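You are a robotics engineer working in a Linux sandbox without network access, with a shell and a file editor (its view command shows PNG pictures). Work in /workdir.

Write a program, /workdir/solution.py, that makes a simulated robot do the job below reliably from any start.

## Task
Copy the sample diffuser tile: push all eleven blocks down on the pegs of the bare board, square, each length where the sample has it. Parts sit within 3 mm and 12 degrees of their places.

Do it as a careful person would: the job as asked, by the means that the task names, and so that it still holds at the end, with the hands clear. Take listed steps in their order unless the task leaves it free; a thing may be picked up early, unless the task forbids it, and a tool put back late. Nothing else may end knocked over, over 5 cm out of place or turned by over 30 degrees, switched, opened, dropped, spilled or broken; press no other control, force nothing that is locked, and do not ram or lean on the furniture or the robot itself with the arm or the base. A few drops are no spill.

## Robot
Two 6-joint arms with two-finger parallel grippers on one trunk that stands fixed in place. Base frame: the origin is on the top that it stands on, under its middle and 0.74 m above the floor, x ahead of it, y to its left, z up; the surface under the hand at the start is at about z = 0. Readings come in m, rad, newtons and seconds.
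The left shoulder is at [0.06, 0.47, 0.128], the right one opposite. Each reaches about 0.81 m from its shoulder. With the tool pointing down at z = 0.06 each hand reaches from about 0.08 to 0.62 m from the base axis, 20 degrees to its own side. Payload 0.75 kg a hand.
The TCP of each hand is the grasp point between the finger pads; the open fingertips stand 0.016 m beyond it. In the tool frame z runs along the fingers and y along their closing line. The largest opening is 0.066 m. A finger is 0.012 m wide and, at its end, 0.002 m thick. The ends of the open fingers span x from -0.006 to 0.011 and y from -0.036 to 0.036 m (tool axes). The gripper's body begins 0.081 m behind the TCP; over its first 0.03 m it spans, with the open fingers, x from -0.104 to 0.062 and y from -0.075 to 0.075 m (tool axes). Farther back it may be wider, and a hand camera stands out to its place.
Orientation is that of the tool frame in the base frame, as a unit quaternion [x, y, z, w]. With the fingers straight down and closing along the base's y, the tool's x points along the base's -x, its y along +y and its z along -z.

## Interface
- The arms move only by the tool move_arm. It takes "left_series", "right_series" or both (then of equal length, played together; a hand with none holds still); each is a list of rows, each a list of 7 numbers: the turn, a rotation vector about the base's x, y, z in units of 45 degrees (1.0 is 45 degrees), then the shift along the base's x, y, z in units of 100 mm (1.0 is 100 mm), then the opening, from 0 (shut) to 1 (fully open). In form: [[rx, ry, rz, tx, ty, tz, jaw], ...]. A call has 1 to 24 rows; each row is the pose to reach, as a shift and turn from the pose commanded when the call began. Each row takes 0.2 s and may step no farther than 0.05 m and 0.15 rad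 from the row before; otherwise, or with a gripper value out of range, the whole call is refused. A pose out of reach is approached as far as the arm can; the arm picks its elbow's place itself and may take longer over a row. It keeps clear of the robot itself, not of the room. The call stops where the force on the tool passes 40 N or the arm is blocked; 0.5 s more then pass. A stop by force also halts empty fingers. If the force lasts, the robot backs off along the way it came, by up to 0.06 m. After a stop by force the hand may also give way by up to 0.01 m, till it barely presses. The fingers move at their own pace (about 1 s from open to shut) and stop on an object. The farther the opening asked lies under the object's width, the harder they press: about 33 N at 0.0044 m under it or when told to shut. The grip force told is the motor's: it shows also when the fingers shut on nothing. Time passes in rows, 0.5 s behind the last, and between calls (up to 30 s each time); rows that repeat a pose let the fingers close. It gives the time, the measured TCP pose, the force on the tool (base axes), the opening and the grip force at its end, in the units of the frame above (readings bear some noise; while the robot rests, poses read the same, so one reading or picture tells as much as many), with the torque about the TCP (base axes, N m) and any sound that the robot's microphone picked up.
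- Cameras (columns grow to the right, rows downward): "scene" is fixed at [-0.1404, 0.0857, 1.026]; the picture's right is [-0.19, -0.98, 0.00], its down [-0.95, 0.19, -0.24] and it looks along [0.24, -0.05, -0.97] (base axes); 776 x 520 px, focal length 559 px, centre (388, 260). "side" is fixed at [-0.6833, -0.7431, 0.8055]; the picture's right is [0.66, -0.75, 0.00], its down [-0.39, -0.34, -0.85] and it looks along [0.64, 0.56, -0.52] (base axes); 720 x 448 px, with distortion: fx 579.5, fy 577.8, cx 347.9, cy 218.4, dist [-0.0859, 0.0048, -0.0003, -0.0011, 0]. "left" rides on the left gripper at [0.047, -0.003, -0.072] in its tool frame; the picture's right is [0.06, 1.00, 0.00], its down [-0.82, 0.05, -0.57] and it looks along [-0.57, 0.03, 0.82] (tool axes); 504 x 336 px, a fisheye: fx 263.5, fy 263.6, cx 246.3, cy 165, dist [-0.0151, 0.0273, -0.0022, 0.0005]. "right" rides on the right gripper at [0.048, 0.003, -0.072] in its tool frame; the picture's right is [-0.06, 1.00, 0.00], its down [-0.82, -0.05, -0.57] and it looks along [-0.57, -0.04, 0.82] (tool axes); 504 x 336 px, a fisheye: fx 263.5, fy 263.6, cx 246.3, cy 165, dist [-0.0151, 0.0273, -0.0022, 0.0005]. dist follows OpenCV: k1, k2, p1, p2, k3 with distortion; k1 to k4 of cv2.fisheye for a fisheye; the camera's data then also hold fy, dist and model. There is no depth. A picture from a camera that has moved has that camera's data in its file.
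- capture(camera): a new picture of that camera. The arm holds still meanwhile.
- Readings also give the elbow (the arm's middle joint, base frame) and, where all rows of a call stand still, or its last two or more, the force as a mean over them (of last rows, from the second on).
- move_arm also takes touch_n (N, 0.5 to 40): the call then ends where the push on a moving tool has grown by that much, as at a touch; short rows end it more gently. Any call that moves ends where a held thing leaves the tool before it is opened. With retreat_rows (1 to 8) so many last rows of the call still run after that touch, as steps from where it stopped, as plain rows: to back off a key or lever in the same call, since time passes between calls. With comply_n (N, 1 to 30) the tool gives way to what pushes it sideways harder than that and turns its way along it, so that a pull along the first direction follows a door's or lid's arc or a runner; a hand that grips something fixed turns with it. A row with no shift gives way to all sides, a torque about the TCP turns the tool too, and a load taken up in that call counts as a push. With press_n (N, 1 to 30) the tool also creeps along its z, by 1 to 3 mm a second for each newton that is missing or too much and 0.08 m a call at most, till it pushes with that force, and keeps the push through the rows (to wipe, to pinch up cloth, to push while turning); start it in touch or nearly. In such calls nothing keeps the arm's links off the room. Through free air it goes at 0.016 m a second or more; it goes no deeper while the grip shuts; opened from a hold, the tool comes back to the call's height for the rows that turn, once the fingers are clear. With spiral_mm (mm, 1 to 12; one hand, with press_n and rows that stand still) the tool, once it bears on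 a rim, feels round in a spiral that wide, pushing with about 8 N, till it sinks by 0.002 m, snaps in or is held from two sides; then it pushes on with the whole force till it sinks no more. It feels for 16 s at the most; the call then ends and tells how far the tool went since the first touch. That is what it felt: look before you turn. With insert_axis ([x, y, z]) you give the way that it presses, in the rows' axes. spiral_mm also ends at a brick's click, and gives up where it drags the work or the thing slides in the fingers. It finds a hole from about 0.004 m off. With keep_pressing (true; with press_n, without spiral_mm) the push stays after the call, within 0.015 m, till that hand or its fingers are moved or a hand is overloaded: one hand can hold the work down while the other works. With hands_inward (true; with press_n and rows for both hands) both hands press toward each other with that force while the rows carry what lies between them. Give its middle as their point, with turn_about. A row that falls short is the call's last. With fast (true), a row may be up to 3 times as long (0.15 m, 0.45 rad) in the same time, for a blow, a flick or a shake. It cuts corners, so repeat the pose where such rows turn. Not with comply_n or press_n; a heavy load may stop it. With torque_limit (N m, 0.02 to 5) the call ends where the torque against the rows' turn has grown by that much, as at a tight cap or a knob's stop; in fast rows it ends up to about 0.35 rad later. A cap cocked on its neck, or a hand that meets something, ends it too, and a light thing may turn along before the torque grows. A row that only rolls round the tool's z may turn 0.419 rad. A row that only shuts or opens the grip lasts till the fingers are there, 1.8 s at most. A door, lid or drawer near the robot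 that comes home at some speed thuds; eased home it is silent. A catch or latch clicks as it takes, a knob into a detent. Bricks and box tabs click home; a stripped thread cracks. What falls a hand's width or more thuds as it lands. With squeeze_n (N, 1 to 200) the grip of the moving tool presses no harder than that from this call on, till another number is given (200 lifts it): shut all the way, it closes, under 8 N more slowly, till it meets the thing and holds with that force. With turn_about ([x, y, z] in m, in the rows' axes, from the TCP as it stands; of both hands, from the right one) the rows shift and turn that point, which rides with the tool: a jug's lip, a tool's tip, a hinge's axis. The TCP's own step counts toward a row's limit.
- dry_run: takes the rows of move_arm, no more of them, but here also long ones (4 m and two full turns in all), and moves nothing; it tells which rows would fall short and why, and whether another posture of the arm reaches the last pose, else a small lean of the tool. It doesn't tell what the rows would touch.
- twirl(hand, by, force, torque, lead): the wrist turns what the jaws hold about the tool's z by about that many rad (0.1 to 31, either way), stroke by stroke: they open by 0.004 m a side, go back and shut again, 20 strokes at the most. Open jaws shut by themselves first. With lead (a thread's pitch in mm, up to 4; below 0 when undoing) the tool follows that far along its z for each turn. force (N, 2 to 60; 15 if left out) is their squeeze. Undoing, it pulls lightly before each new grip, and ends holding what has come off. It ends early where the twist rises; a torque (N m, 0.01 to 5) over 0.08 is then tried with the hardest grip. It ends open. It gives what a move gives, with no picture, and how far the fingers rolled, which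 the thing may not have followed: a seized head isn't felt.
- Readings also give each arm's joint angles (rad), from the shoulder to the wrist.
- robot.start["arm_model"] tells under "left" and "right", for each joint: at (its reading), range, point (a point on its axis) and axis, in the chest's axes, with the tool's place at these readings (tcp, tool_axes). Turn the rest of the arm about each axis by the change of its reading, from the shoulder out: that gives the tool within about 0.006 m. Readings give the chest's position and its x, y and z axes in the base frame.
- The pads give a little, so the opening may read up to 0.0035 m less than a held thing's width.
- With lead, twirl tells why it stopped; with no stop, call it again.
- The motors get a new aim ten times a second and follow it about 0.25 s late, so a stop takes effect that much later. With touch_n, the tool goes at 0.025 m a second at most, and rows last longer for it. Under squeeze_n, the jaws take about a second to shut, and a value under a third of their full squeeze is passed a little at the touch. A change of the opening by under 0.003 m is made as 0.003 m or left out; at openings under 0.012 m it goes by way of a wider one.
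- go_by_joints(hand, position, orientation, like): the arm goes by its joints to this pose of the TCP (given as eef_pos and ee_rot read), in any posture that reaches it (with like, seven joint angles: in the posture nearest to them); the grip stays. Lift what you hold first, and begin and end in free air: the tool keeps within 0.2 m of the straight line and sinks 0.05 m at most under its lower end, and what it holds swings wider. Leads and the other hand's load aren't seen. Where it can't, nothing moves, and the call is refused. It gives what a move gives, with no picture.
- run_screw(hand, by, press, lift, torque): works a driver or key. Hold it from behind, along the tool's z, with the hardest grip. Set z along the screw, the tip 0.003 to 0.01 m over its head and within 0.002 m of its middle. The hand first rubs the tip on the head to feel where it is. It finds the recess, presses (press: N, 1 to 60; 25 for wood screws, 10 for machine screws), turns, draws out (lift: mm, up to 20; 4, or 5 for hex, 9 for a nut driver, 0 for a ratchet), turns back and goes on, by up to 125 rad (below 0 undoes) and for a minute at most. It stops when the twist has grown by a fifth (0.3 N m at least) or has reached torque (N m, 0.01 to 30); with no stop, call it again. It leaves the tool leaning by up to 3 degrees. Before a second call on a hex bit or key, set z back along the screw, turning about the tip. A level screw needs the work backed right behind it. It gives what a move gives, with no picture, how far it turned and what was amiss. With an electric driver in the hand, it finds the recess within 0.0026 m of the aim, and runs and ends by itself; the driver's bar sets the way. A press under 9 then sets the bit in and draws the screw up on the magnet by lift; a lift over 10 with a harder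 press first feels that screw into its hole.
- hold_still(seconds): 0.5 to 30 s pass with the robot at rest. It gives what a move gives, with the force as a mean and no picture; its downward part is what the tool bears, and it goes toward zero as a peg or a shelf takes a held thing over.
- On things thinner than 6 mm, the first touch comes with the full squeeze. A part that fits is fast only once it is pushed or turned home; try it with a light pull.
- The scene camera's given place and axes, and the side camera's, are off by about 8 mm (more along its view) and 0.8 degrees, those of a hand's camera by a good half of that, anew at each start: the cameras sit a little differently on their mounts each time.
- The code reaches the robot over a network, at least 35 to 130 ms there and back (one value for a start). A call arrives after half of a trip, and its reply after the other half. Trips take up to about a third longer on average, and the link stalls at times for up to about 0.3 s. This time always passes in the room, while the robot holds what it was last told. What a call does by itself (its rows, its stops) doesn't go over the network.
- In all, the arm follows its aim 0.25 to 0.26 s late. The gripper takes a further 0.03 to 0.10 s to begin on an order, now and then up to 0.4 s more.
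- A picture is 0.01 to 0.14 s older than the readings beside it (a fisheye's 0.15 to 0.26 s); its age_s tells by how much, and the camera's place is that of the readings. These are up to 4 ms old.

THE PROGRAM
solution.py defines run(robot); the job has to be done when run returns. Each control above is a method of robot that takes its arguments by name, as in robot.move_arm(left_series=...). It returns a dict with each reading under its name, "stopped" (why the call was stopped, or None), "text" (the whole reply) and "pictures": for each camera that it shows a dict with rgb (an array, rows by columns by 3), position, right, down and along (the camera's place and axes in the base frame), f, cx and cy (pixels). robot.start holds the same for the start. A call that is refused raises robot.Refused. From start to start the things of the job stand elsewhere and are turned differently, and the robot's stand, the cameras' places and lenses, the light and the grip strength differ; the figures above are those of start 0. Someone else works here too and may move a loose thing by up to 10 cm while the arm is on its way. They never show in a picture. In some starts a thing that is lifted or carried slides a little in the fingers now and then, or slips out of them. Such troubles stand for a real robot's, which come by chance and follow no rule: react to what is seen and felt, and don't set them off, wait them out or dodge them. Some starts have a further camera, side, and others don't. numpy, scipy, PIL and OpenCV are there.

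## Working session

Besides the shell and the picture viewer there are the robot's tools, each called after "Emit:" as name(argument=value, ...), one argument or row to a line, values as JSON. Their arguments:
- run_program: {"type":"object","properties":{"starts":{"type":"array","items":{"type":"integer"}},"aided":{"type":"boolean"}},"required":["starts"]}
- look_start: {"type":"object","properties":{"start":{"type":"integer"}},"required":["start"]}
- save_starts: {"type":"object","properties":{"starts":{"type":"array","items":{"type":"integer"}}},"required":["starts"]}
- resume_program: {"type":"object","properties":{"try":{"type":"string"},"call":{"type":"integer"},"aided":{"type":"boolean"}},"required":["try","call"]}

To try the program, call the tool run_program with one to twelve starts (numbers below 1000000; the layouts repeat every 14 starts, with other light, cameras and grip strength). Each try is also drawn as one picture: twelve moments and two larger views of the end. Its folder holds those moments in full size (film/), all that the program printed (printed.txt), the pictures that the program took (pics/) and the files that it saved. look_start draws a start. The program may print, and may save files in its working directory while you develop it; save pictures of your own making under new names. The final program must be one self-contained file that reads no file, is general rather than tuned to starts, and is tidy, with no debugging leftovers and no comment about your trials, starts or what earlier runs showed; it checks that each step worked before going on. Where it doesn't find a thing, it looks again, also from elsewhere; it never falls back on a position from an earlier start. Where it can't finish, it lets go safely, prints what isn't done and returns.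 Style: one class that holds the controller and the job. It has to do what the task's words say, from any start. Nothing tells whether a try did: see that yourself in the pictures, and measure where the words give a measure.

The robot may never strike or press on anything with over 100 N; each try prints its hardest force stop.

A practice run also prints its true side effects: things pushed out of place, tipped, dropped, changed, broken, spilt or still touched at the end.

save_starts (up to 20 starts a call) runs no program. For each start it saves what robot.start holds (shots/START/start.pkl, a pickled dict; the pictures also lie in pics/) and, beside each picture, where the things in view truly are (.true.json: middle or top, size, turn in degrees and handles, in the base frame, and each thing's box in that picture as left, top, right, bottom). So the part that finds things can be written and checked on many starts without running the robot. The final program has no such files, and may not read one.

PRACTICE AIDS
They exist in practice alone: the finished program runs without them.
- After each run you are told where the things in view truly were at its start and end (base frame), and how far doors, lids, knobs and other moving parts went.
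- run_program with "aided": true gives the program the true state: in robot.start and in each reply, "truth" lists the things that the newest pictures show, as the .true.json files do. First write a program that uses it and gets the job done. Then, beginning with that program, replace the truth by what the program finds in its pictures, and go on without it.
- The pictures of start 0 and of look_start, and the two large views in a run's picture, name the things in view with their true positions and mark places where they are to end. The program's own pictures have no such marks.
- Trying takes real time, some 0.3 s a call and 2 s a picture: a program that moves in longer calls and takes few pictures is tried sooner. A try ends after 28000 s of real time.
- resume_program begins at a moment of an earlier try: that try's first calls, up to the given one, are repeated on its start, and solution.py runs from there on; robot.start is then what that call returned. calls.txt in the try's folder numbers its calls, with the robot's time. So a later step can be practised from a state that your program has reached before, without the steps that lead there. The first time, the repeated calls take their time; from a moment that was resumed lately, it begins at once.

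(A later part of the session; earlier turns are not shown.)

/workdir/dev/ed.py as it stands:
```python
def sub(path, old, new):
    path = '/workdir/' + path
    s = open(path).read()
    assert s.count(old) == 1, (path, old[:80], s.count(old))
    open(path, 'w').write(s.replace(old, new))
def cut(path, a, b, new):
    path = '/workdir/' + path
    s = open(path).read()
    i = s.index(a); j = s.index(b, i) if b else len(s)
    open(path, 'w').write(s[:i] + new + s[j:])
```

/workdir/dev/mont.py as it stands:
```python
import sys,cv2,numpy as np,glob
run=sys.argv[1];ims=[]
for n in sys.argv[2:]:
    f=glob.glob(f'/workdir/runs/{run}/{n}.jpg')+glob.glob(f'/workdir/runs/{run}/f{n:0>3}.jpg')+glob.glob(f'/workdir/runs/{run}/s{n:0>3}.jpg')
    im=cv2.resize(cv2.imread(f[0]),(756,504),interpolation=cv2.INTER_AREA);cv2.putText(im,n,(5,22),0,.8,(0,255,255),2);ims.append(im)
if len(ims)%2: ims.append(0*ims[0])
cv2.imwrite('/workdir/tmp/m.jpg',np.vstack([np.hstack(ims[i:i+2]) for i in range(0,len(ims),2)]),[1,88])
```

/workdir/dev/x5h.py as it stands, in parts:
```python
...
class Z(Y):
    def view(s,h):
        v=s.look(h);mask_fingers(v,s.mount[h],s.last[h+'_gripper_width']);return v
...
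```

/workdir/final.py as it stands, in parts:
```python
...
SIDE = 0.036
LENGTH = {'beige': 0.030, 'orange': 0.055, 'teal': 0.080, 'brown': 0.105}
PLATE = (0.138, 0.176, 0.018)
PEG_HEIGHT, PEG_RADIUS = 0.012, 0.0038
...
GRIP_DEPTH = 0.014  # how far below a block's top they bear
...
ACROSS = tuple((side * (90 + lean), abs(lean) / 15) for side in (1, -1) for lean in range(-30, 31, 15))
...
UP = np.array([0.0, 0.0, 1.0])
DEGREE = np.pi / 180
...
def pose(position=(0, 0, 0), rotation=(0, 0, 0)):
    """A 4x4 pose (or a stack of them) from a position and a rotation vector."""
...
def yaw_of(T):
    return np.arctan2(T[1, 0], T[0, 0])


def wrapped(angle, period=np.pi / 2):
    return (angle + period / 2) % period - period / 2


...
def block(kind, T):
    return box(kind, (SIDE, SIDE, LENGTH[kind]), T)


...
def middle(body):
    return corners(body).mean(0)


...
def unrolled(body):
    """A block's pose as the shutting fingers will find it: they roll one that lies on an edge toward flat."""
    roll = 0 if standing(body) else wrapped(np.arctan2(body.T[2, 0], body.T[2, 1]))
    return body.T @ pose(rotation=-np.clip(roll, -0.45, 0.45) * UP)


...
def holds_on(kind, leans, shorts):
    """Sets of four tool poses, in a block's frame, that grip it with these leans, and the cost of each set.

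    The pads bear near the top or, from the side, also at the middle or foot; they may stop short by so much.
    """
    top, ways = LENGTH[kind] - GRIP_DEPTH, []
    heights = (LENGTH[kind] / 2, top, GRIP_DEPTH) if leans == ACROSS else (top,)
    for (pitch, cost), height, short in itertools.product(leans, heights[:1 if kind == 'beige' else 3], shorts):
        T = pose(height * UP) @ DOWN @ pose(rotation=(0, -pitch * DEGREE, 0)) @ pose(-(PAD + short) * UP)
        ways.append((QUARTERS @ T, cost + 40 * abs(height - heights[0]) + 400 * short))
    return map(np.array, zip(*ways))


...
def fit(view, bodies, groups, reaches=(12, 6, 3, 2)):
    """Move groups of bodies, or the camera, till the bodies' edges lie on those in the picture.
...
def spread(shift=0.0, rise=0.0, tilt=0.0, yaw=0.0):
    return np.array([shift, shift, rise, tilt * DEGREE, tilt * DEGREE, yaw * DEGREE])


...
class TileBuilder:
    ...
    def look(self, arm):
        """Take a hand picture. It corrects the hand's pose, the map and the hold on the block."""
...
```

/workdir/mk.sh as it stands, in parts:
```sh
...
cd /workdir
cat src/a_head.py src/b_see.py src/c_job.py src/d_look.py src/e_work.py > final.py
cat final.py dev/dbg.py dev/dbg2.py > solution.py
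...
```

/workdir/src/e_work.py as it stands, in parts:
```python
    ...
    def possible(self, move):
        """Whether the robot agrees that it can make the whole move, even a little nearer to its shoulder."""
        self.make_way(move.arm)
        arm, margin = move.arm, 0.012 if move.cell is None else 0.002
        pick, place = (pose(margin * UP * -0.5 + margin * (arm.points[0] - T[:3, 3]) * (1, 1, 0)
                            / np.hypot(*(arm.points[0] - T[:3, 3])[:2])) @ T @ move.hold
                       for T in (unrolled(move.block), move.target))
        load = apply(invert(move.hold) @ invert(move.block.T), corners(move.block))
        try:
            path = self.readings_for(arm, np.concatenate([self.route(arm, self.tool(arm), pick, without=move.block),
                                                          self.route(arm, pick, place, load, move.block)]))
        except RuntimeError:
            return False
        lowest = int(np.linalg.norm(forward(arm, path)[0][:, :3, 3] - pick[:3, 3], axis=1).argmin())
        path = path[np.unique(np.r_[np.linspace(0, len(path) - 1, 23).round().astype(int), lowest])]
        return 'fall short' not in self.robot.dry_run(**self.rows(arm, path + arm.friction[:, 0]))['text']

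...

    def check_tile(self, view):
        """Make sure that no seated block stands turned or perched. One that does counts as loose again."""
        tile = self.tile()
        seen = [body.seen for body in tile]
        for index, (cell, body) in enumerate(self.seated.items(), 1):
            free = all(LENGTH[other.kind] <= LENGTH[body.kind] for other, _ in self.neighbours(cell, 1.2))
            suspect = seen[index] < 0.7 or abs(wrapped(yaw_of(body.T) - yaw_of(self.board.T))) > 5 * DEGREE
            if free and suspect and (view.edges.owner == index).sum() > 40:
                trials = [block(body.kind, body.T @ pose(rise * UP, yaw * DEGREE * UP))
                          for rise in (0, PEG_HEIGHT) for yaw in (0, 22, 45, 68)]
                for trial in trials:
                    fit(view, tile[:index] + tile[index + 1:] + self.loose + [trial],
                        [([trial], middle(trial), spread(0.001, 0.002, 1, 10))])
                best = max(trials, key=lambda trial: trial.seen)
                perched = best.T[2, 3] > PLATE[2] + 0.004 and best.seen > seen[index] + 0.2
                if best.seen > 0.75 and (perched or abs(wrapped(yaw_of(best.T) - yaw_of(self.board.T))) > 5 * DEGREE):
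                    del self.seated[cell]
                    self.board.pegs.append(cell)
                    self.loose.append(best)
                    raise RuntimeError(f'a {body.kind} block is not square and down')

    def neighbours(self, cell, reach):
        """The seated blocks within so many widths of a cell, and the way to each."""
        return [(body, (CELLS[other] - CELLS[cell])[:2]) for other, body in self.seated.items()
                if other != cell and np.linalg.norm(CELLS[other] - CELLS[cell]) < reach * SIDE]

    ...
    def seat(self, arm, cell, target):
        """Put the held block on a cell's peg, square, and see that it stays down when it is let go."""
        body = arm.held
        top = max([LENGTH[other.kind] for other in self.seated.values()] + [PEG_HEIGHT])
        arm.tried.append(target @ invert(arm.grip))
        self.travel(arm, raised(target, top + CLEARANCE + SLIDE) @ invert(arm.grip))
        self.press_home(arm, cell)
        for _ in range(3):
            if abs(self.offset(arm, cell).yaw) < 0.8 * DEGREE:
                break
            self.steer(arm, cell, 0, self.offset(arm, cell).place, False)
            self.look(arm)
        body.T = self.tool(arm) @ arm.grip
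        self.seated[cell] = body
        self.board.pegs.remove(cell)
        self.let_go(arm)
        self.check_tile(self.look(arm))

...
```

```bash
cd /workdir && grep -n "not square" runs/*/trace.txt | head; awk '$1>=370 && $1<=400 || /Trouble|==/' runs/029_start22/trace.txt | tail -60 | cut -c1-220
```

```text
runs/029_start22/trace.txt:244:Trouble: a beige block is not square and down
== move left beige [200.21 258.81] cell 1 cost 2.2 pitch 0 0.9s
Trouble: dropped on purpose
== move left beige [201.97 -55.79] cell 1 cost 2.0 pitch 0 0.5s
Trouble: the beige block is the wrong way round
== move right beige [201.25 -53.31] cell None cost 0.4 pitch 55 1.5s
Trouble: the beige block is not as it was
== move right beige [201.67 -55.74] cell 1 cost 2.6 pitch 0 0.5s
Trouble: the beige block is the wrong way round
== move right beige [201.49 -53.34] cell None cost 0.8 pitch 45 1.4s
== move left beige [137.11 222.66] cell 1 cost 2.3 pitch 0 0.7s
== move right beige [ 188.73 -331.67] cell 11 cost 7.6 pitch 0 0.5s
== move right beige [   8.29 -324.47] cell 9 cost 9.1 pitch 24 0.3s
Trouble: dropped on purpose
== move right beige [ -75.98 -295.76] cell 4 cost 4.1 pitch 0 0.4s
== move right beige [ 346.45 -460.46] cell None cost 0.3 pitch 90 7.6s
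== move right beige [ 339.93 -469.04] cell None cost 2.3 pitch 55 1.1s
== move right beige [ 330.55 -479.2 ] cell 9 cost 5.0 pitch 0 0.3s
== move right orange [ 195.93 -202.53] cell 3 cost 0.2 pitch 0 0.6s
Trouble: dropped on purpose
== move left orange [ 16.75 105.35] cell 3 cost 3.6 pitch 12 0.4s
== move right orange [ 101.24 -205.72] cell None cost 2.1 pitch 90 3.6s
== move right orange [ 139.13 -165.35] cell None cost 2.6 pitch 90 8.8s
== move right orange [ 312.78 -460.55] cell None cost 0.6 pitch 55 1.1s
== move right orange [ 331.25 -480.26] cell 8 cost 2.9 pitch 0 0.3s
== move left teal [275.78  57.29] cell 0 cost 0.1 pitch 0 1.1s
Trouble: dropped on purpose
== move right teal [  88.72 -238.15] cell 0 cost 0.2 pitch 0 0.7s
372 r m 0.92/716 b0.87 E [ 2.1 -6.2  2.8 -0.4  0.7 -4.1] pick err [ 1.47  2.77 67.51 -0.49  0.22 -0.14] seen 0.99 hole -0.00 F [ 0. -0.  1.] 0.2s
374 r m 0.95/710 b0.91 E [ 2.2 -6.3  2.5 -0.4  0.6 -4.1] pick err [-0.02  0.24 31.63 -0.05  0.1  -0.59] seen 0.99 hole -0.01 F [0. 0. 1.] 0.2s
376 r m 0.95/702 b0.90 E [ 2.2 -6.4  1.8 -0.6  0.6 -4.2] pick err [-0.29 -2.84  0.65  0.25  0.07  0.04] seen 0.99 hole -0.02 F [-0.  0.  2.] 0.2s
378 r m 0.98/692 b0.95 E [ 2.3 -5.8  2.  -0.3  0.6 -4.2] pick err [-0.07 -0.79 -0.56  0.83  0.01 -0.15] seen 1.00 hole -0.02 F [-1. -0.  1.] 0.1s
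379 gripped 0.0348 33.2
381 r m 0.91/258 b0.91 E [ 2.5 -8.6  1.5 -0.3  0.5 -4.2] off [ 2.76 -6.02] z 84.4 tilt 0.5 yaw -0.7 | held 0.92 foot [ 0.19 -0.08 75.43] F [-2. -4. -2.] 0.2s
383 r m 0.90/345 b0.89 E [ 3.  -6.   2.1 -0.4  0.6 -4.3] off [ 0.09 -0.21] z 33.9 tilt 0.3 yaw 0.2 | held 0.97 foot [ 0.24  0.06 75.36] F [-0.  1.  0.] 0.2s
Trouble: a beige block is not square and down
386 stock [('br', 120, 90, 53), ('te', 31, -129, 40), ('br', 191, -265, 52), ('te-', 315, 139, 18), ('be', 188, -30, 44)]
388 r m 0.00/0 b0.00 E [-0.1 -6.8  2.5  0.7  0.5 -3.8] held 0.99 foot [ 0.19 -0.03 75.43] low 31.1 F [ 1. -1.  0.] 0.2s
390 r m 0.00/0 b0.00 E [-0.2 -6.5  2.4  0.7  0.5 -3.8] held 0.99 foot [ 0.22 -0.03 75.42] low 8.5 F [1. 0. 0.] 0.2s
394 r m 1.00/138 b0.00 E [-1.6 -6.4  1.2  0.8  0.3 -3.9]  F [-0. -0. -2.] 0.1s
== move right beige [188.06 -29.87] cell 1 cost 3.6 pitch 0 0.4s
397 r m 0.88/527 b0.94 E [-0.8 -3.8  1.9 -0.1  0.4 -4.1] pick err [-1.26 -1.19 65.91 -0.05  0.15  0.2 ] seen 0.62 hole -0.00 F [-0. -3. -1.] 0.1s
397 stock [('br', 120, 91, 53), ('te', 31, -129, 40), ('br', 191, -265, 52), ('te-', 315, 139, 18), ('te', 330, -480, 40), ('be*', 189, -33, 32)]
Trouble: the beige block is not as it was
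400 stock [('br', 120, 89, 53), ('te', 31, -129, 40), ('br', 191, -265, 52), ('te-', 316, 139, 18), ('te', 331, -478, 40), ('be*', 189, -33, 33)]
== move left beige [188.45 -33.4 ] cell None cost 4.5 pitch 0 1.8s
== move left beige [210.43 178.54] cell 1 cost 3.1 pitch 12 0.3s
== move right teal [ 328.45 -478.72] cell 0 cost 0.5 pitch 0 0.8s
== move right teal [  29.96 -127.52] cell 7 cost 2.1 pitch 0 0.4s
== move left teal [286.25 112.18] cell None cost 0.3 pitch 90 4.6s
== move left teal [286.79 113.17] cell None cost 0.3 pitch 90 4.4s
== move left teal [297.65 148.74] cell None cost 3.0 pitch 75 1.0s
== move left teal [301.04 148.48] cell 10 cost 2.1 pitch 12 0.3s
== move right brown [ 192.65 -263.93] cell 2 cost 0.1 pitch 0 0.7s
Trouble: dropped on purpose
== move left brown [120.31  90.65] cell 5 cost 1.0 pitch 0 0.5s
== move right brown [  88.02 -333.11] cell None cost 2.2 pitch 75 1.0s
Trouble: the brown block is the wrong way round
== move right brown [ 161.22 -257.55] cell None cost 1.5 pitch 105 10.3s
== move right brown [  23.22 -201.98] cell None cost 7.9 pitch 75 0.8s
== move right brown [  60.56 -239.13] cell 2 cost 0.2 pitch 0 0.2s
```

```bash
cd /workdir && ls runs/029_start22 | grep "38\|39" | tr '\n' ' '; python3 dev/mont.py 029_start22 381 383 385 397; cat dev/replay.py
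```

```text
f239.jpg f338.jpg f381.jpg f383.jpg f388.jpg f390.jpg f394.jpg f397.jpg f439.jpg f538.jpg f639.jpg f739.jpg s038.jpg s138.jpg s386.jpg s397.jpg """replay.py RUNGLOB [every] : redo logged looks with the present code"""
import sys,glob,pickle,os
sys.path.insert(0,'/workdir/dev')
from lib import *
class Fake:
    class Refused(Exception): pass
    def __init__(s,D,n): s.start=D['log'][0][2]; s.rep=D['log'][n][2]
    def capture(s,camera): return s.rep
def restore(D,n,cls=TileBuilder):
    j=cls.__new__(cls); st=unplain(D['states'][n]); st.pop('aimed',None)
    vars(j).update(st); j.robot=Fake(D,n)
    for a in j.arms:
        for k,v in dict(tried=[]).items():
            if not hasattr(a,k): setattr(a,k,v)
    arm=[a for a in j.arms if a.name==D['log'][n][1]['camera']][0]
    return j,arm
def load(run): return pickle.load(open(f'/workdir/runs/{run}/log.pkl','rb'))
def one(run,every):
    D=load(run); out=[]
    for n in sorted(D['states'])[2::every]:
        if n>=len(D['log']): continue
        j,arm=restore(D,n); v=j.look(arm)
        out.append((run,n,v.match,v.tile_match,int((v.edges.owner<len(j.tile())).sum()),invert(j.board.T)@v.T,arm.held.seen if arm.held else -1,None if not arm.held else arm.grip.copy()))
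    return out
if __name__=='__main__':
    from multiprocessing import Pool
    cv2.setNumThreads(1)
    runs=[os.path.basename(p) for p in sorted(glob.glob('/workdir/runs/'+sys.argv[1]))]
    with Pool(2) as p: R=sum(p.starmap(one,[(r,int(sys.argv[2])) for r in runs]),[])
    pickle.dump(R,open('/workdir/tmp/%s.pkl'%sys.argv[3],'wb'))
    m=np.array([r[2:5] for r in R]); print(len(R),'match',np.percentile(m[:,0],[0,1,5,25,50]),'tile',np.percentile(m[m[:,2]>60,1],[0,1,5,25,50]))Traceback (most recent call last):
  File "/workdir/dev/mont.py", line 5, in <module>
    im=cv2.resize(cv2.imread(f[0]),(756,504),interpolation=cv2.INTER_AREA);cv2.putText(im,n,(5,22),0,.8,(0,255,255),2);ims.append(im)
                             ~^^^
IndexError: list index out of range
```

View /workdir/tmp/m.jpg

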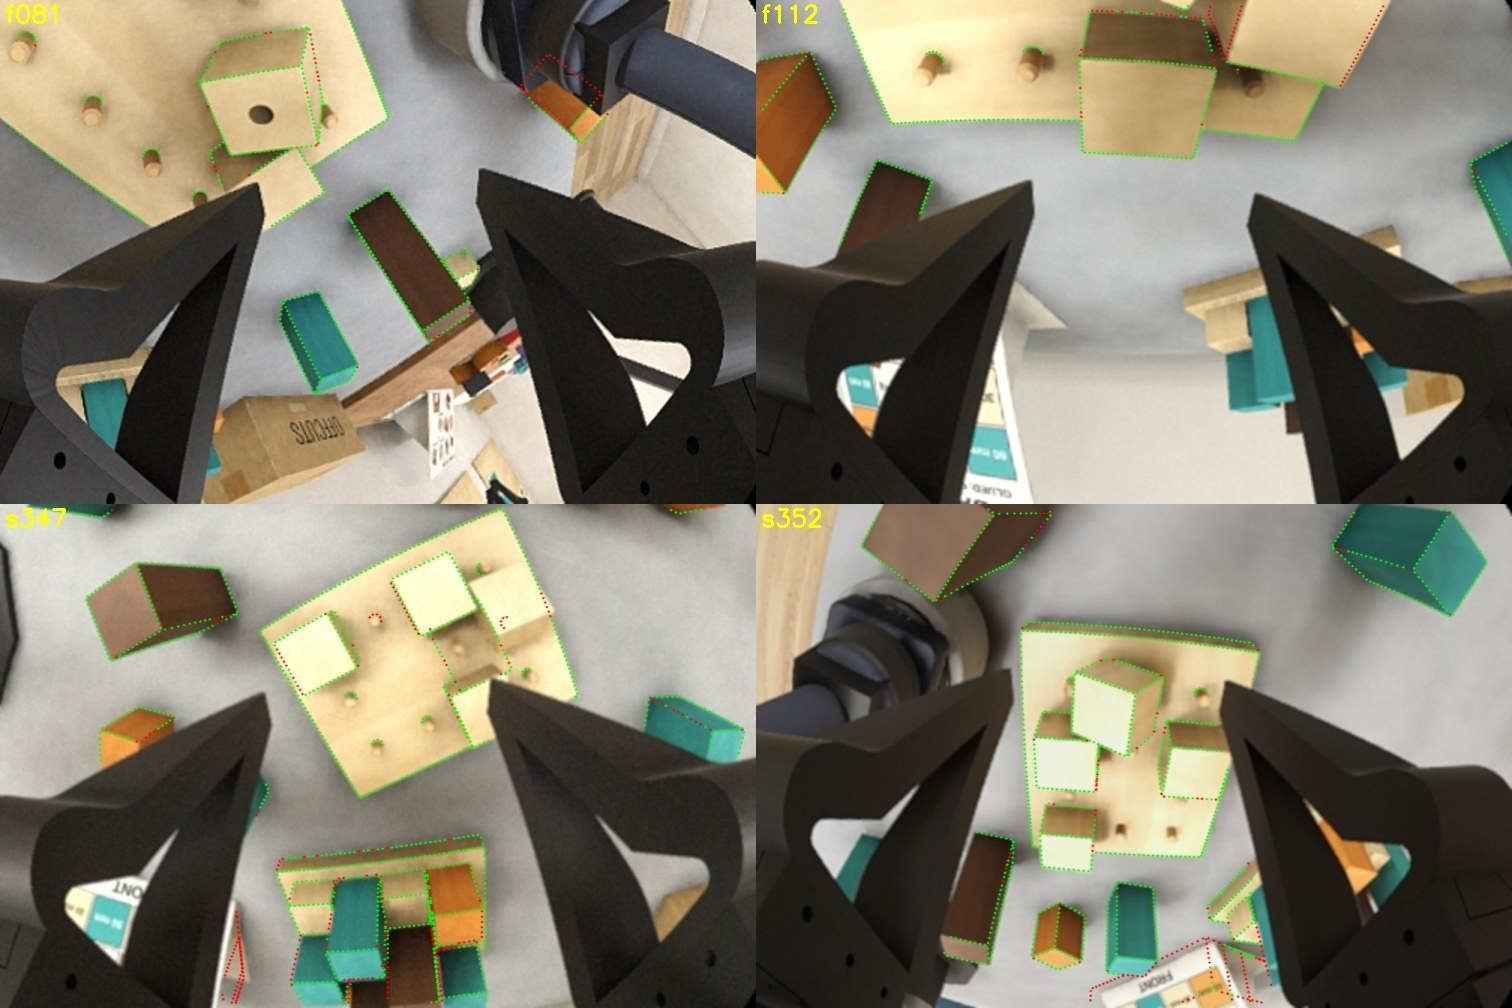

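```bash
cd /workdir && python3 dev/mont.py 029_start22 381 383 397 s397
```

```text
(no output)
```

View /workdir/tmp/m.jpg

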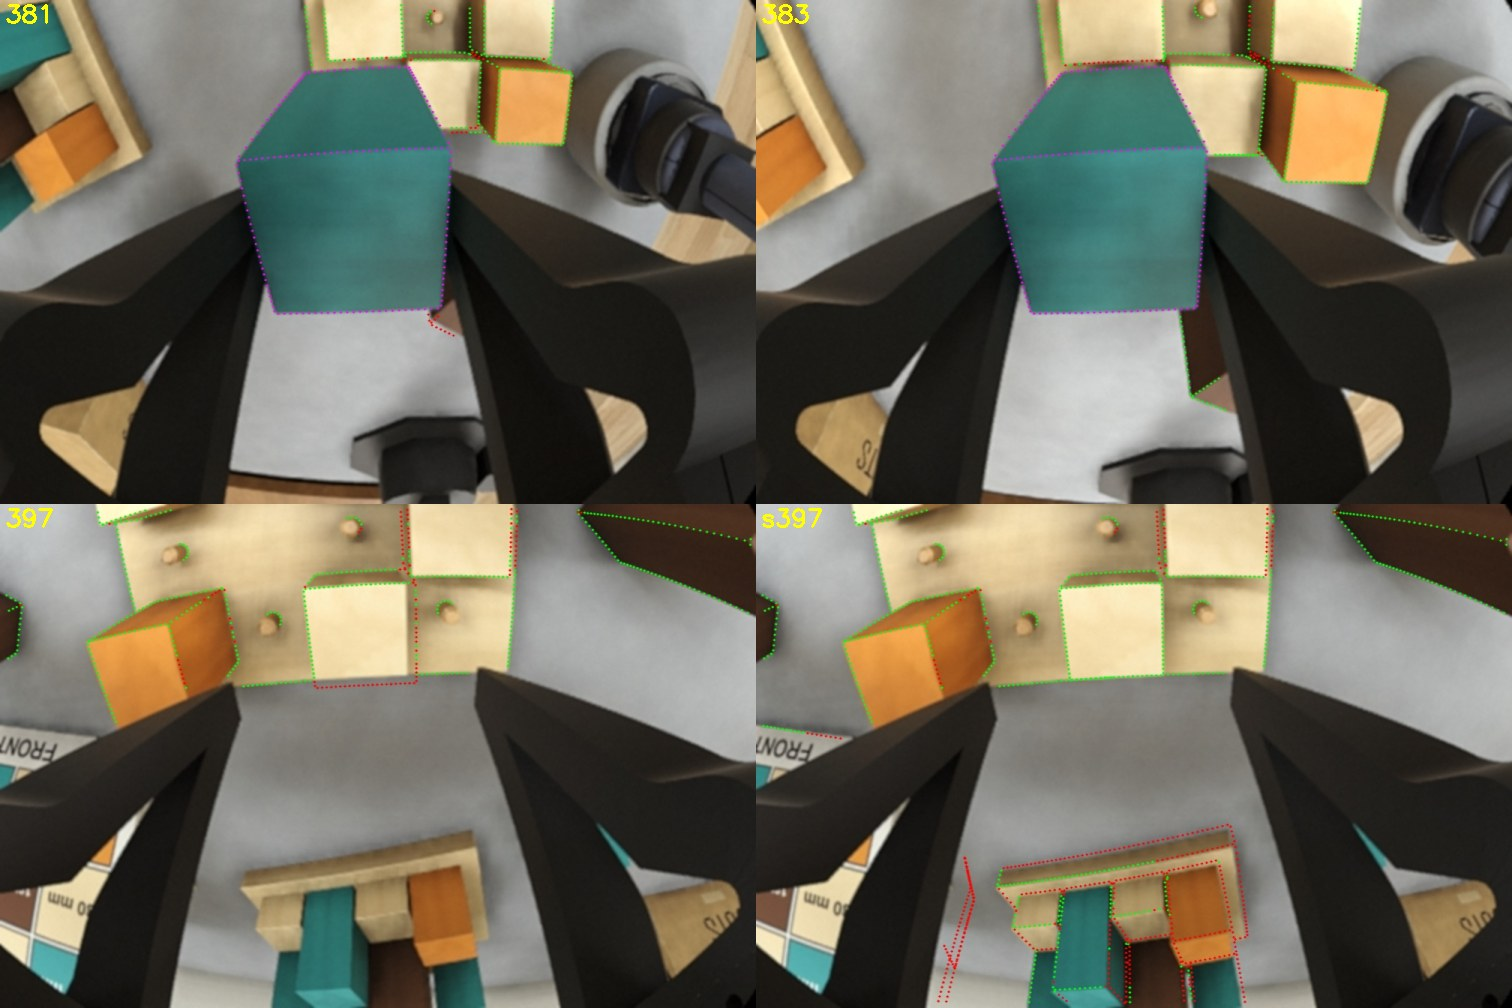

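```bash
cd /workdir && cp -r src src_v4 && cat > tmp/e1.py <<'EOF'
import sys; sys.path.insert(0,'/workdir/dev')
from ed import *
cut('src/e_work.py','    def check_tile(self, view):','    def neighbours(','''    def check_tile(self, view, latest=None):
        """Make sure that no seated block stands turned, nor the latest perched; else it counts as loose again."""
        tile = self.tile()
        seen = [body.seen for body in tile]

        def turned(body):
            return abs(wrapped(yaw_of(body.T) - yaw_of(self.board.T))) > 5 * DEGREE

        for index, (cell, body) in enumerate(self.seated.items(), 1):
            free = all(LENGTH[other.kind] <= LENGTH[body.kind] for other, _ in self.neighbours(cell, 1.2))
            if free and (seen[index] < 0.7 or turned(body)) and (view.edges.owner == index).sum() > 40:
                trials = [block(body.kind, body.T @ pose(rise * UP, yaw * DEGREE * UP))
                          for rise in {0, PEG_HEIGHT * (body is latest)} for yaw in (0, 22, 45, 68)]
                for trial in trials:
                    fit(view, tile[:index] + tile[index + 1:] + self.loose + [trial],
                        [([trial], middle(trial), spread(0.001, 0.002 * (body is latest), 1, 10))])
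                best = max(trials, key=lambda trial: trial.seen)
                perched = best.T[2, 3] > PLATE[2] + 0.004 and best.seen > seen[index] + 0.2
                if best.seen > 0.75 and (perched or turned(best)):
                    del self.seated[cell]
                    self.board.pegs.append(cell)
                    self.loose.append(best)
                    raise RuntimeError(f'a {body.kind} block is not square and down')

''')
sub('src/e_work.py','self.check_tile(self.look(arm))','self.check_tile(self.look(arm), body)')
sub('src/a_head.py','''    top, ways = LENGTH[kind] - GRIP_DEPTH, []
    heights = (LENGTH[kind] / 2, top, GRIP_DEPTH) if leans == ACROSS else (top,)
    for (pitch, cost), height, short in itertools.product(leans, heights[:1 if kind == 'beige' else 3], shorts):
''','''    heights, ways = [LENGTH[kind] - GRIP_DEPTH], []
    if leans == ACROSS and LENGTH[kind] > SIDE:
        heights = [LENGTH[kind] / 2, *heights, GRIP_DEPTH]
    for (pitch, cost), height, short in itertools.product(leans, heights, shorts):
''')
sub('src/e_work.py','''        arm, margin = move.arm, 0.012 if move.cell is None else 0.002
        pick, place = (pose(margin * UP * -0.5 + margin * (arm.points[0] - T[:3, 3]) * (1, 1, 0)
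                            / np.hypot(*(arm.points[0] - T[:3, 3])[:2])) @ T @ move.hold
                       for T in (unrolled(move.block), move.target))
''','''        arm, margin = move.arm, 0.012 if move.cell is None else 0.002
        ends = np.array([unrolled(move.block), move.target])
        inward = (arm.points[0] - ends[:, :3, 3]) * (1, 1, 0)
        inward /= np.linalg.norm(inward, axis=1, keepdims=True)
        pick, place = pose(margin * (inward - UP / 2)) @ ends @ move.hold
''')
sub('src/e_work.py','"""Whether the robot agrees that it can make the whole move, even a little nearer to its shoulder."""','"""Whether the robot agrees that it can make the whole move, even a little lower and nearer to itself."""')
EOF
python3 tmp/e1.py && ./mk.sh && awk 'length>120{print FILENAME": "FNR}' final.py; cat dev/t22.py | head -50
```

```text
from lib import *
import json
# offline: the planner on the true layouts
PAT='teal beige brown orange beige brown - teal orange beige teal beige'.split()
class Fake:
    Refused=Exception
    def __init__(s,st): s.start=st
    def dry_run(s,**k): return {'text':'every row is in reach'}
def world(s):
    st=pickle.load(open(f'../shots/{s}/start.pkl','rb'))
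    tr={(x['name'],round(x['centre'][0]+.0004,2),round(x['centre'][1]+.0004,2)):x for k in range(s%14,54,14) for n in ('scene','side') if __import__('os').path.exists(f'../shots/{k}/pics/000_{n}.true.json') for x in json.load(open(f'../shots/{k}/pics/000_{n}.true.json'))['things']}
    j=TileBuilder(Fake(st));B=true_bodies(tr.values());j.board=B[0];j.loose=B[1:]
    j.board.pegs=[c for c in range(12) if c!=6];j.pattern={c:PAT[c] for c in j.board.pegs}
    for t in tr.values():
        T=on_table(*t['centre'][:2],np.radians(t['yaw']+90))
        if 'tile' in t['name']: j.sample=[box('beige',PLATE,T)]+[block(k if k!='-' else 'beige',T@pose(c)) for k,c in zip(PAT,CELLS)]
        if 'sign' in t['name']: j.sign=[box('card',(d,SIGN_WIDTH,h),T@pose((x,0,0))) for x,d,h in SIGN_STEPS]
        if 'carton' in t['name']: j.carton=[box('card',np.add(CARTON,(.04,.04,.02)),T)]
    for a in j.arms: a.q=a.aim=inverse(a,(pose(REST*(1,a.side,1))@DOWN)[None])[0][0]
    return j
if __name__=='__main__':
  for s in range(14):
    j=world(s);out=[];t=time.time()
    try:
        while len(j.seated)<11:
            m=j.next_move();c=m.cell;q2=inverse(m.arm,(m.block.T@m.hold)[None])[0][0,2];r=room(m.arm,m.block.T@m.hold,gripper_points(OPENING));out+=['MOVE%s'%(m.block.T[:2,3]*1e3).round()]*(c is None);m.block.T=m.target
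            if c is not None: j.loose.remove(m.block);j.seated[c]=m.block;j.board.pegs.remove(c)
            out.append('%s%s%d/%.1f'%(m.arm.name[0],m.block.kind[:2],np.degrees(np.arctan2(np.dot(m.hold[:3,0],UP)*-1,-m.hold[2,2])).round(),m.cost)+('(%d)'%(1e3*r) if r<.03 else '')+('[%.1f]'%q2 if q2>2.45 else ''))
    except RuntimeError as e: out.append(str(e))
    builtins.print(s,len(j.loose),' '.join(out),'%.1f'%(time.time()-t))
```

```bash
cd /workdir/dev && python3 t22.py 2>&1 | cut -c1-250
```

```text
0 0 lbe0/2.1 lbe0/2.3 rbe0/5.5[2.5] rbe24/5.7 lor0/0.3 ror0/2.9 lte0/0.1 rte0/0.2 rte0/1.0 rbr0/0.2 lbr0/4.8(16) 4.8
1 0 lbe0/2.3 lbe0/2.8 rbe0/5.3[2.5] rbe24/6.5[2.5] ror0/0.2 lor-12/8.3(27) lte0/0.2 rte0/0.2 rte0/1.6 lbr0/0.0 rbr0/0.8 4.8
2 0 lbe0/2.4 rbe12/5.8[2.5] rbe12/5.6[2.6] lbe0/11.3(11)[2.7] ror12/1.7 lor12/4.2 lte0/0.1 rte0/0.5 rte0/2.0 lbr0/0.0 rbr12/1.6 4.9
3 0 lbe0/2.3 lbe0/3.9[2.5] rbe12/8.6[2.6] rbe-12/11.4[2.6] ror0/0.2 lor0/5.4(16) rte0/0.0 lte0/0.9 rte0/2.2 rbr0/0.2 lbr12/1.2 4.5
4 0 rbe0/2.4[2.5] lbe12/3.4 lbe0/3.4 rbe-12/7.8[2.6] ror12/2.4[2.5] lor0/3.7 lte0/0.1 rte0/0.3 rte0/0.3 rbr0/0.1 lbr12/1.2 4.9
5 0 lbe0/2.8 rbe12/4.6[2.5] lbe24/7.4[2.5] rbe0/7.7(20)[2.7] ror0/0.3 lor12/4.9 lte0/0.1 rte0/0.3 rte0/2.3 rbr0/0.0 lbr12/1.2 4.6
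6 0 lbe0/2.3[2.5] rbe0/5.8[2.6] rbe-24/8.1 lbe-12/8.9[2.6] ror0/0.2 lor12/4.8 rte0/0.1 lte0/0.1 rte0/0.2 rbr0/0.6 lbr12/4.0(25) 4.5
7 0 lbe0/2.2 rbe0/4.4 rbe-24/7.4 lbe-12/7.8[2.5] ror0/1.1[2.5] lor0/5.2(15) rte0/0.1 rte0/0.3 lte0/1.3 rbr0/0.1 lbr12/1.3 5.0
8 0 lbe0/2.2 lbe0/4.0 rbe0/7.9[2.6] rbe-12/10.6(28)[2.6] ror0/0.2 lor24/5.8 lte0/0.1 rte0/0.4 rte0/2.5 rbr0/0.1 lbr12/1.2 4.9
9 0 lbe0/2.2 lbe0/2.5 rbe0/3.4[2.5] rbe12/5.8[2.6] ror0/2.0[2.5] lor12/2.2 lte0/0.1 rte0/0.4 rte0/0.4 rbr0/0.2 lbr0/4.6(23) 4.8
10 0 lbe0/2.4[2.5] lbe0/2.5 rbe0/3.1 rbe-12/11.1(13)[2.6] ror-12/3.6[2.5] lor12/3.9 lte0/0.3 rte0/0.4 rte0/1.0 rbr0/0.1 lbr12/1.2 4.4
11 0 lbe0/3.6 rbe12/3.8[2.5] lbe0/4.0[2.5] rbe12/6.8[2.5] ror0/0.3 lor12/3.7[2.5] lte0/0.1 rte0/0.2 rte-12/3.9 lbr0/0.1 rbr0/0.2 4.8
12 0 rbe0/4.2[2.5] lbe0/7.1(27)[2.7] lbe24/7.6 rbe24/7.8[2.5] ror0/0.2 lor0/2.2 rte0/0.0 lte0/0.6 rte0/2.7 lbr0/0.1 rbr12/1.2 4.7
13 0 rbe0/2.6 rbe0/2.9[2.5] lbe-12/5.6 lbe-24/7.2 lor0/0.8 ror0/1.1[2.5] lte0/0.2 rte0/0.4 rte0/0.5 rbr0/0.1 lbr12/5.1(16) 4.8
```

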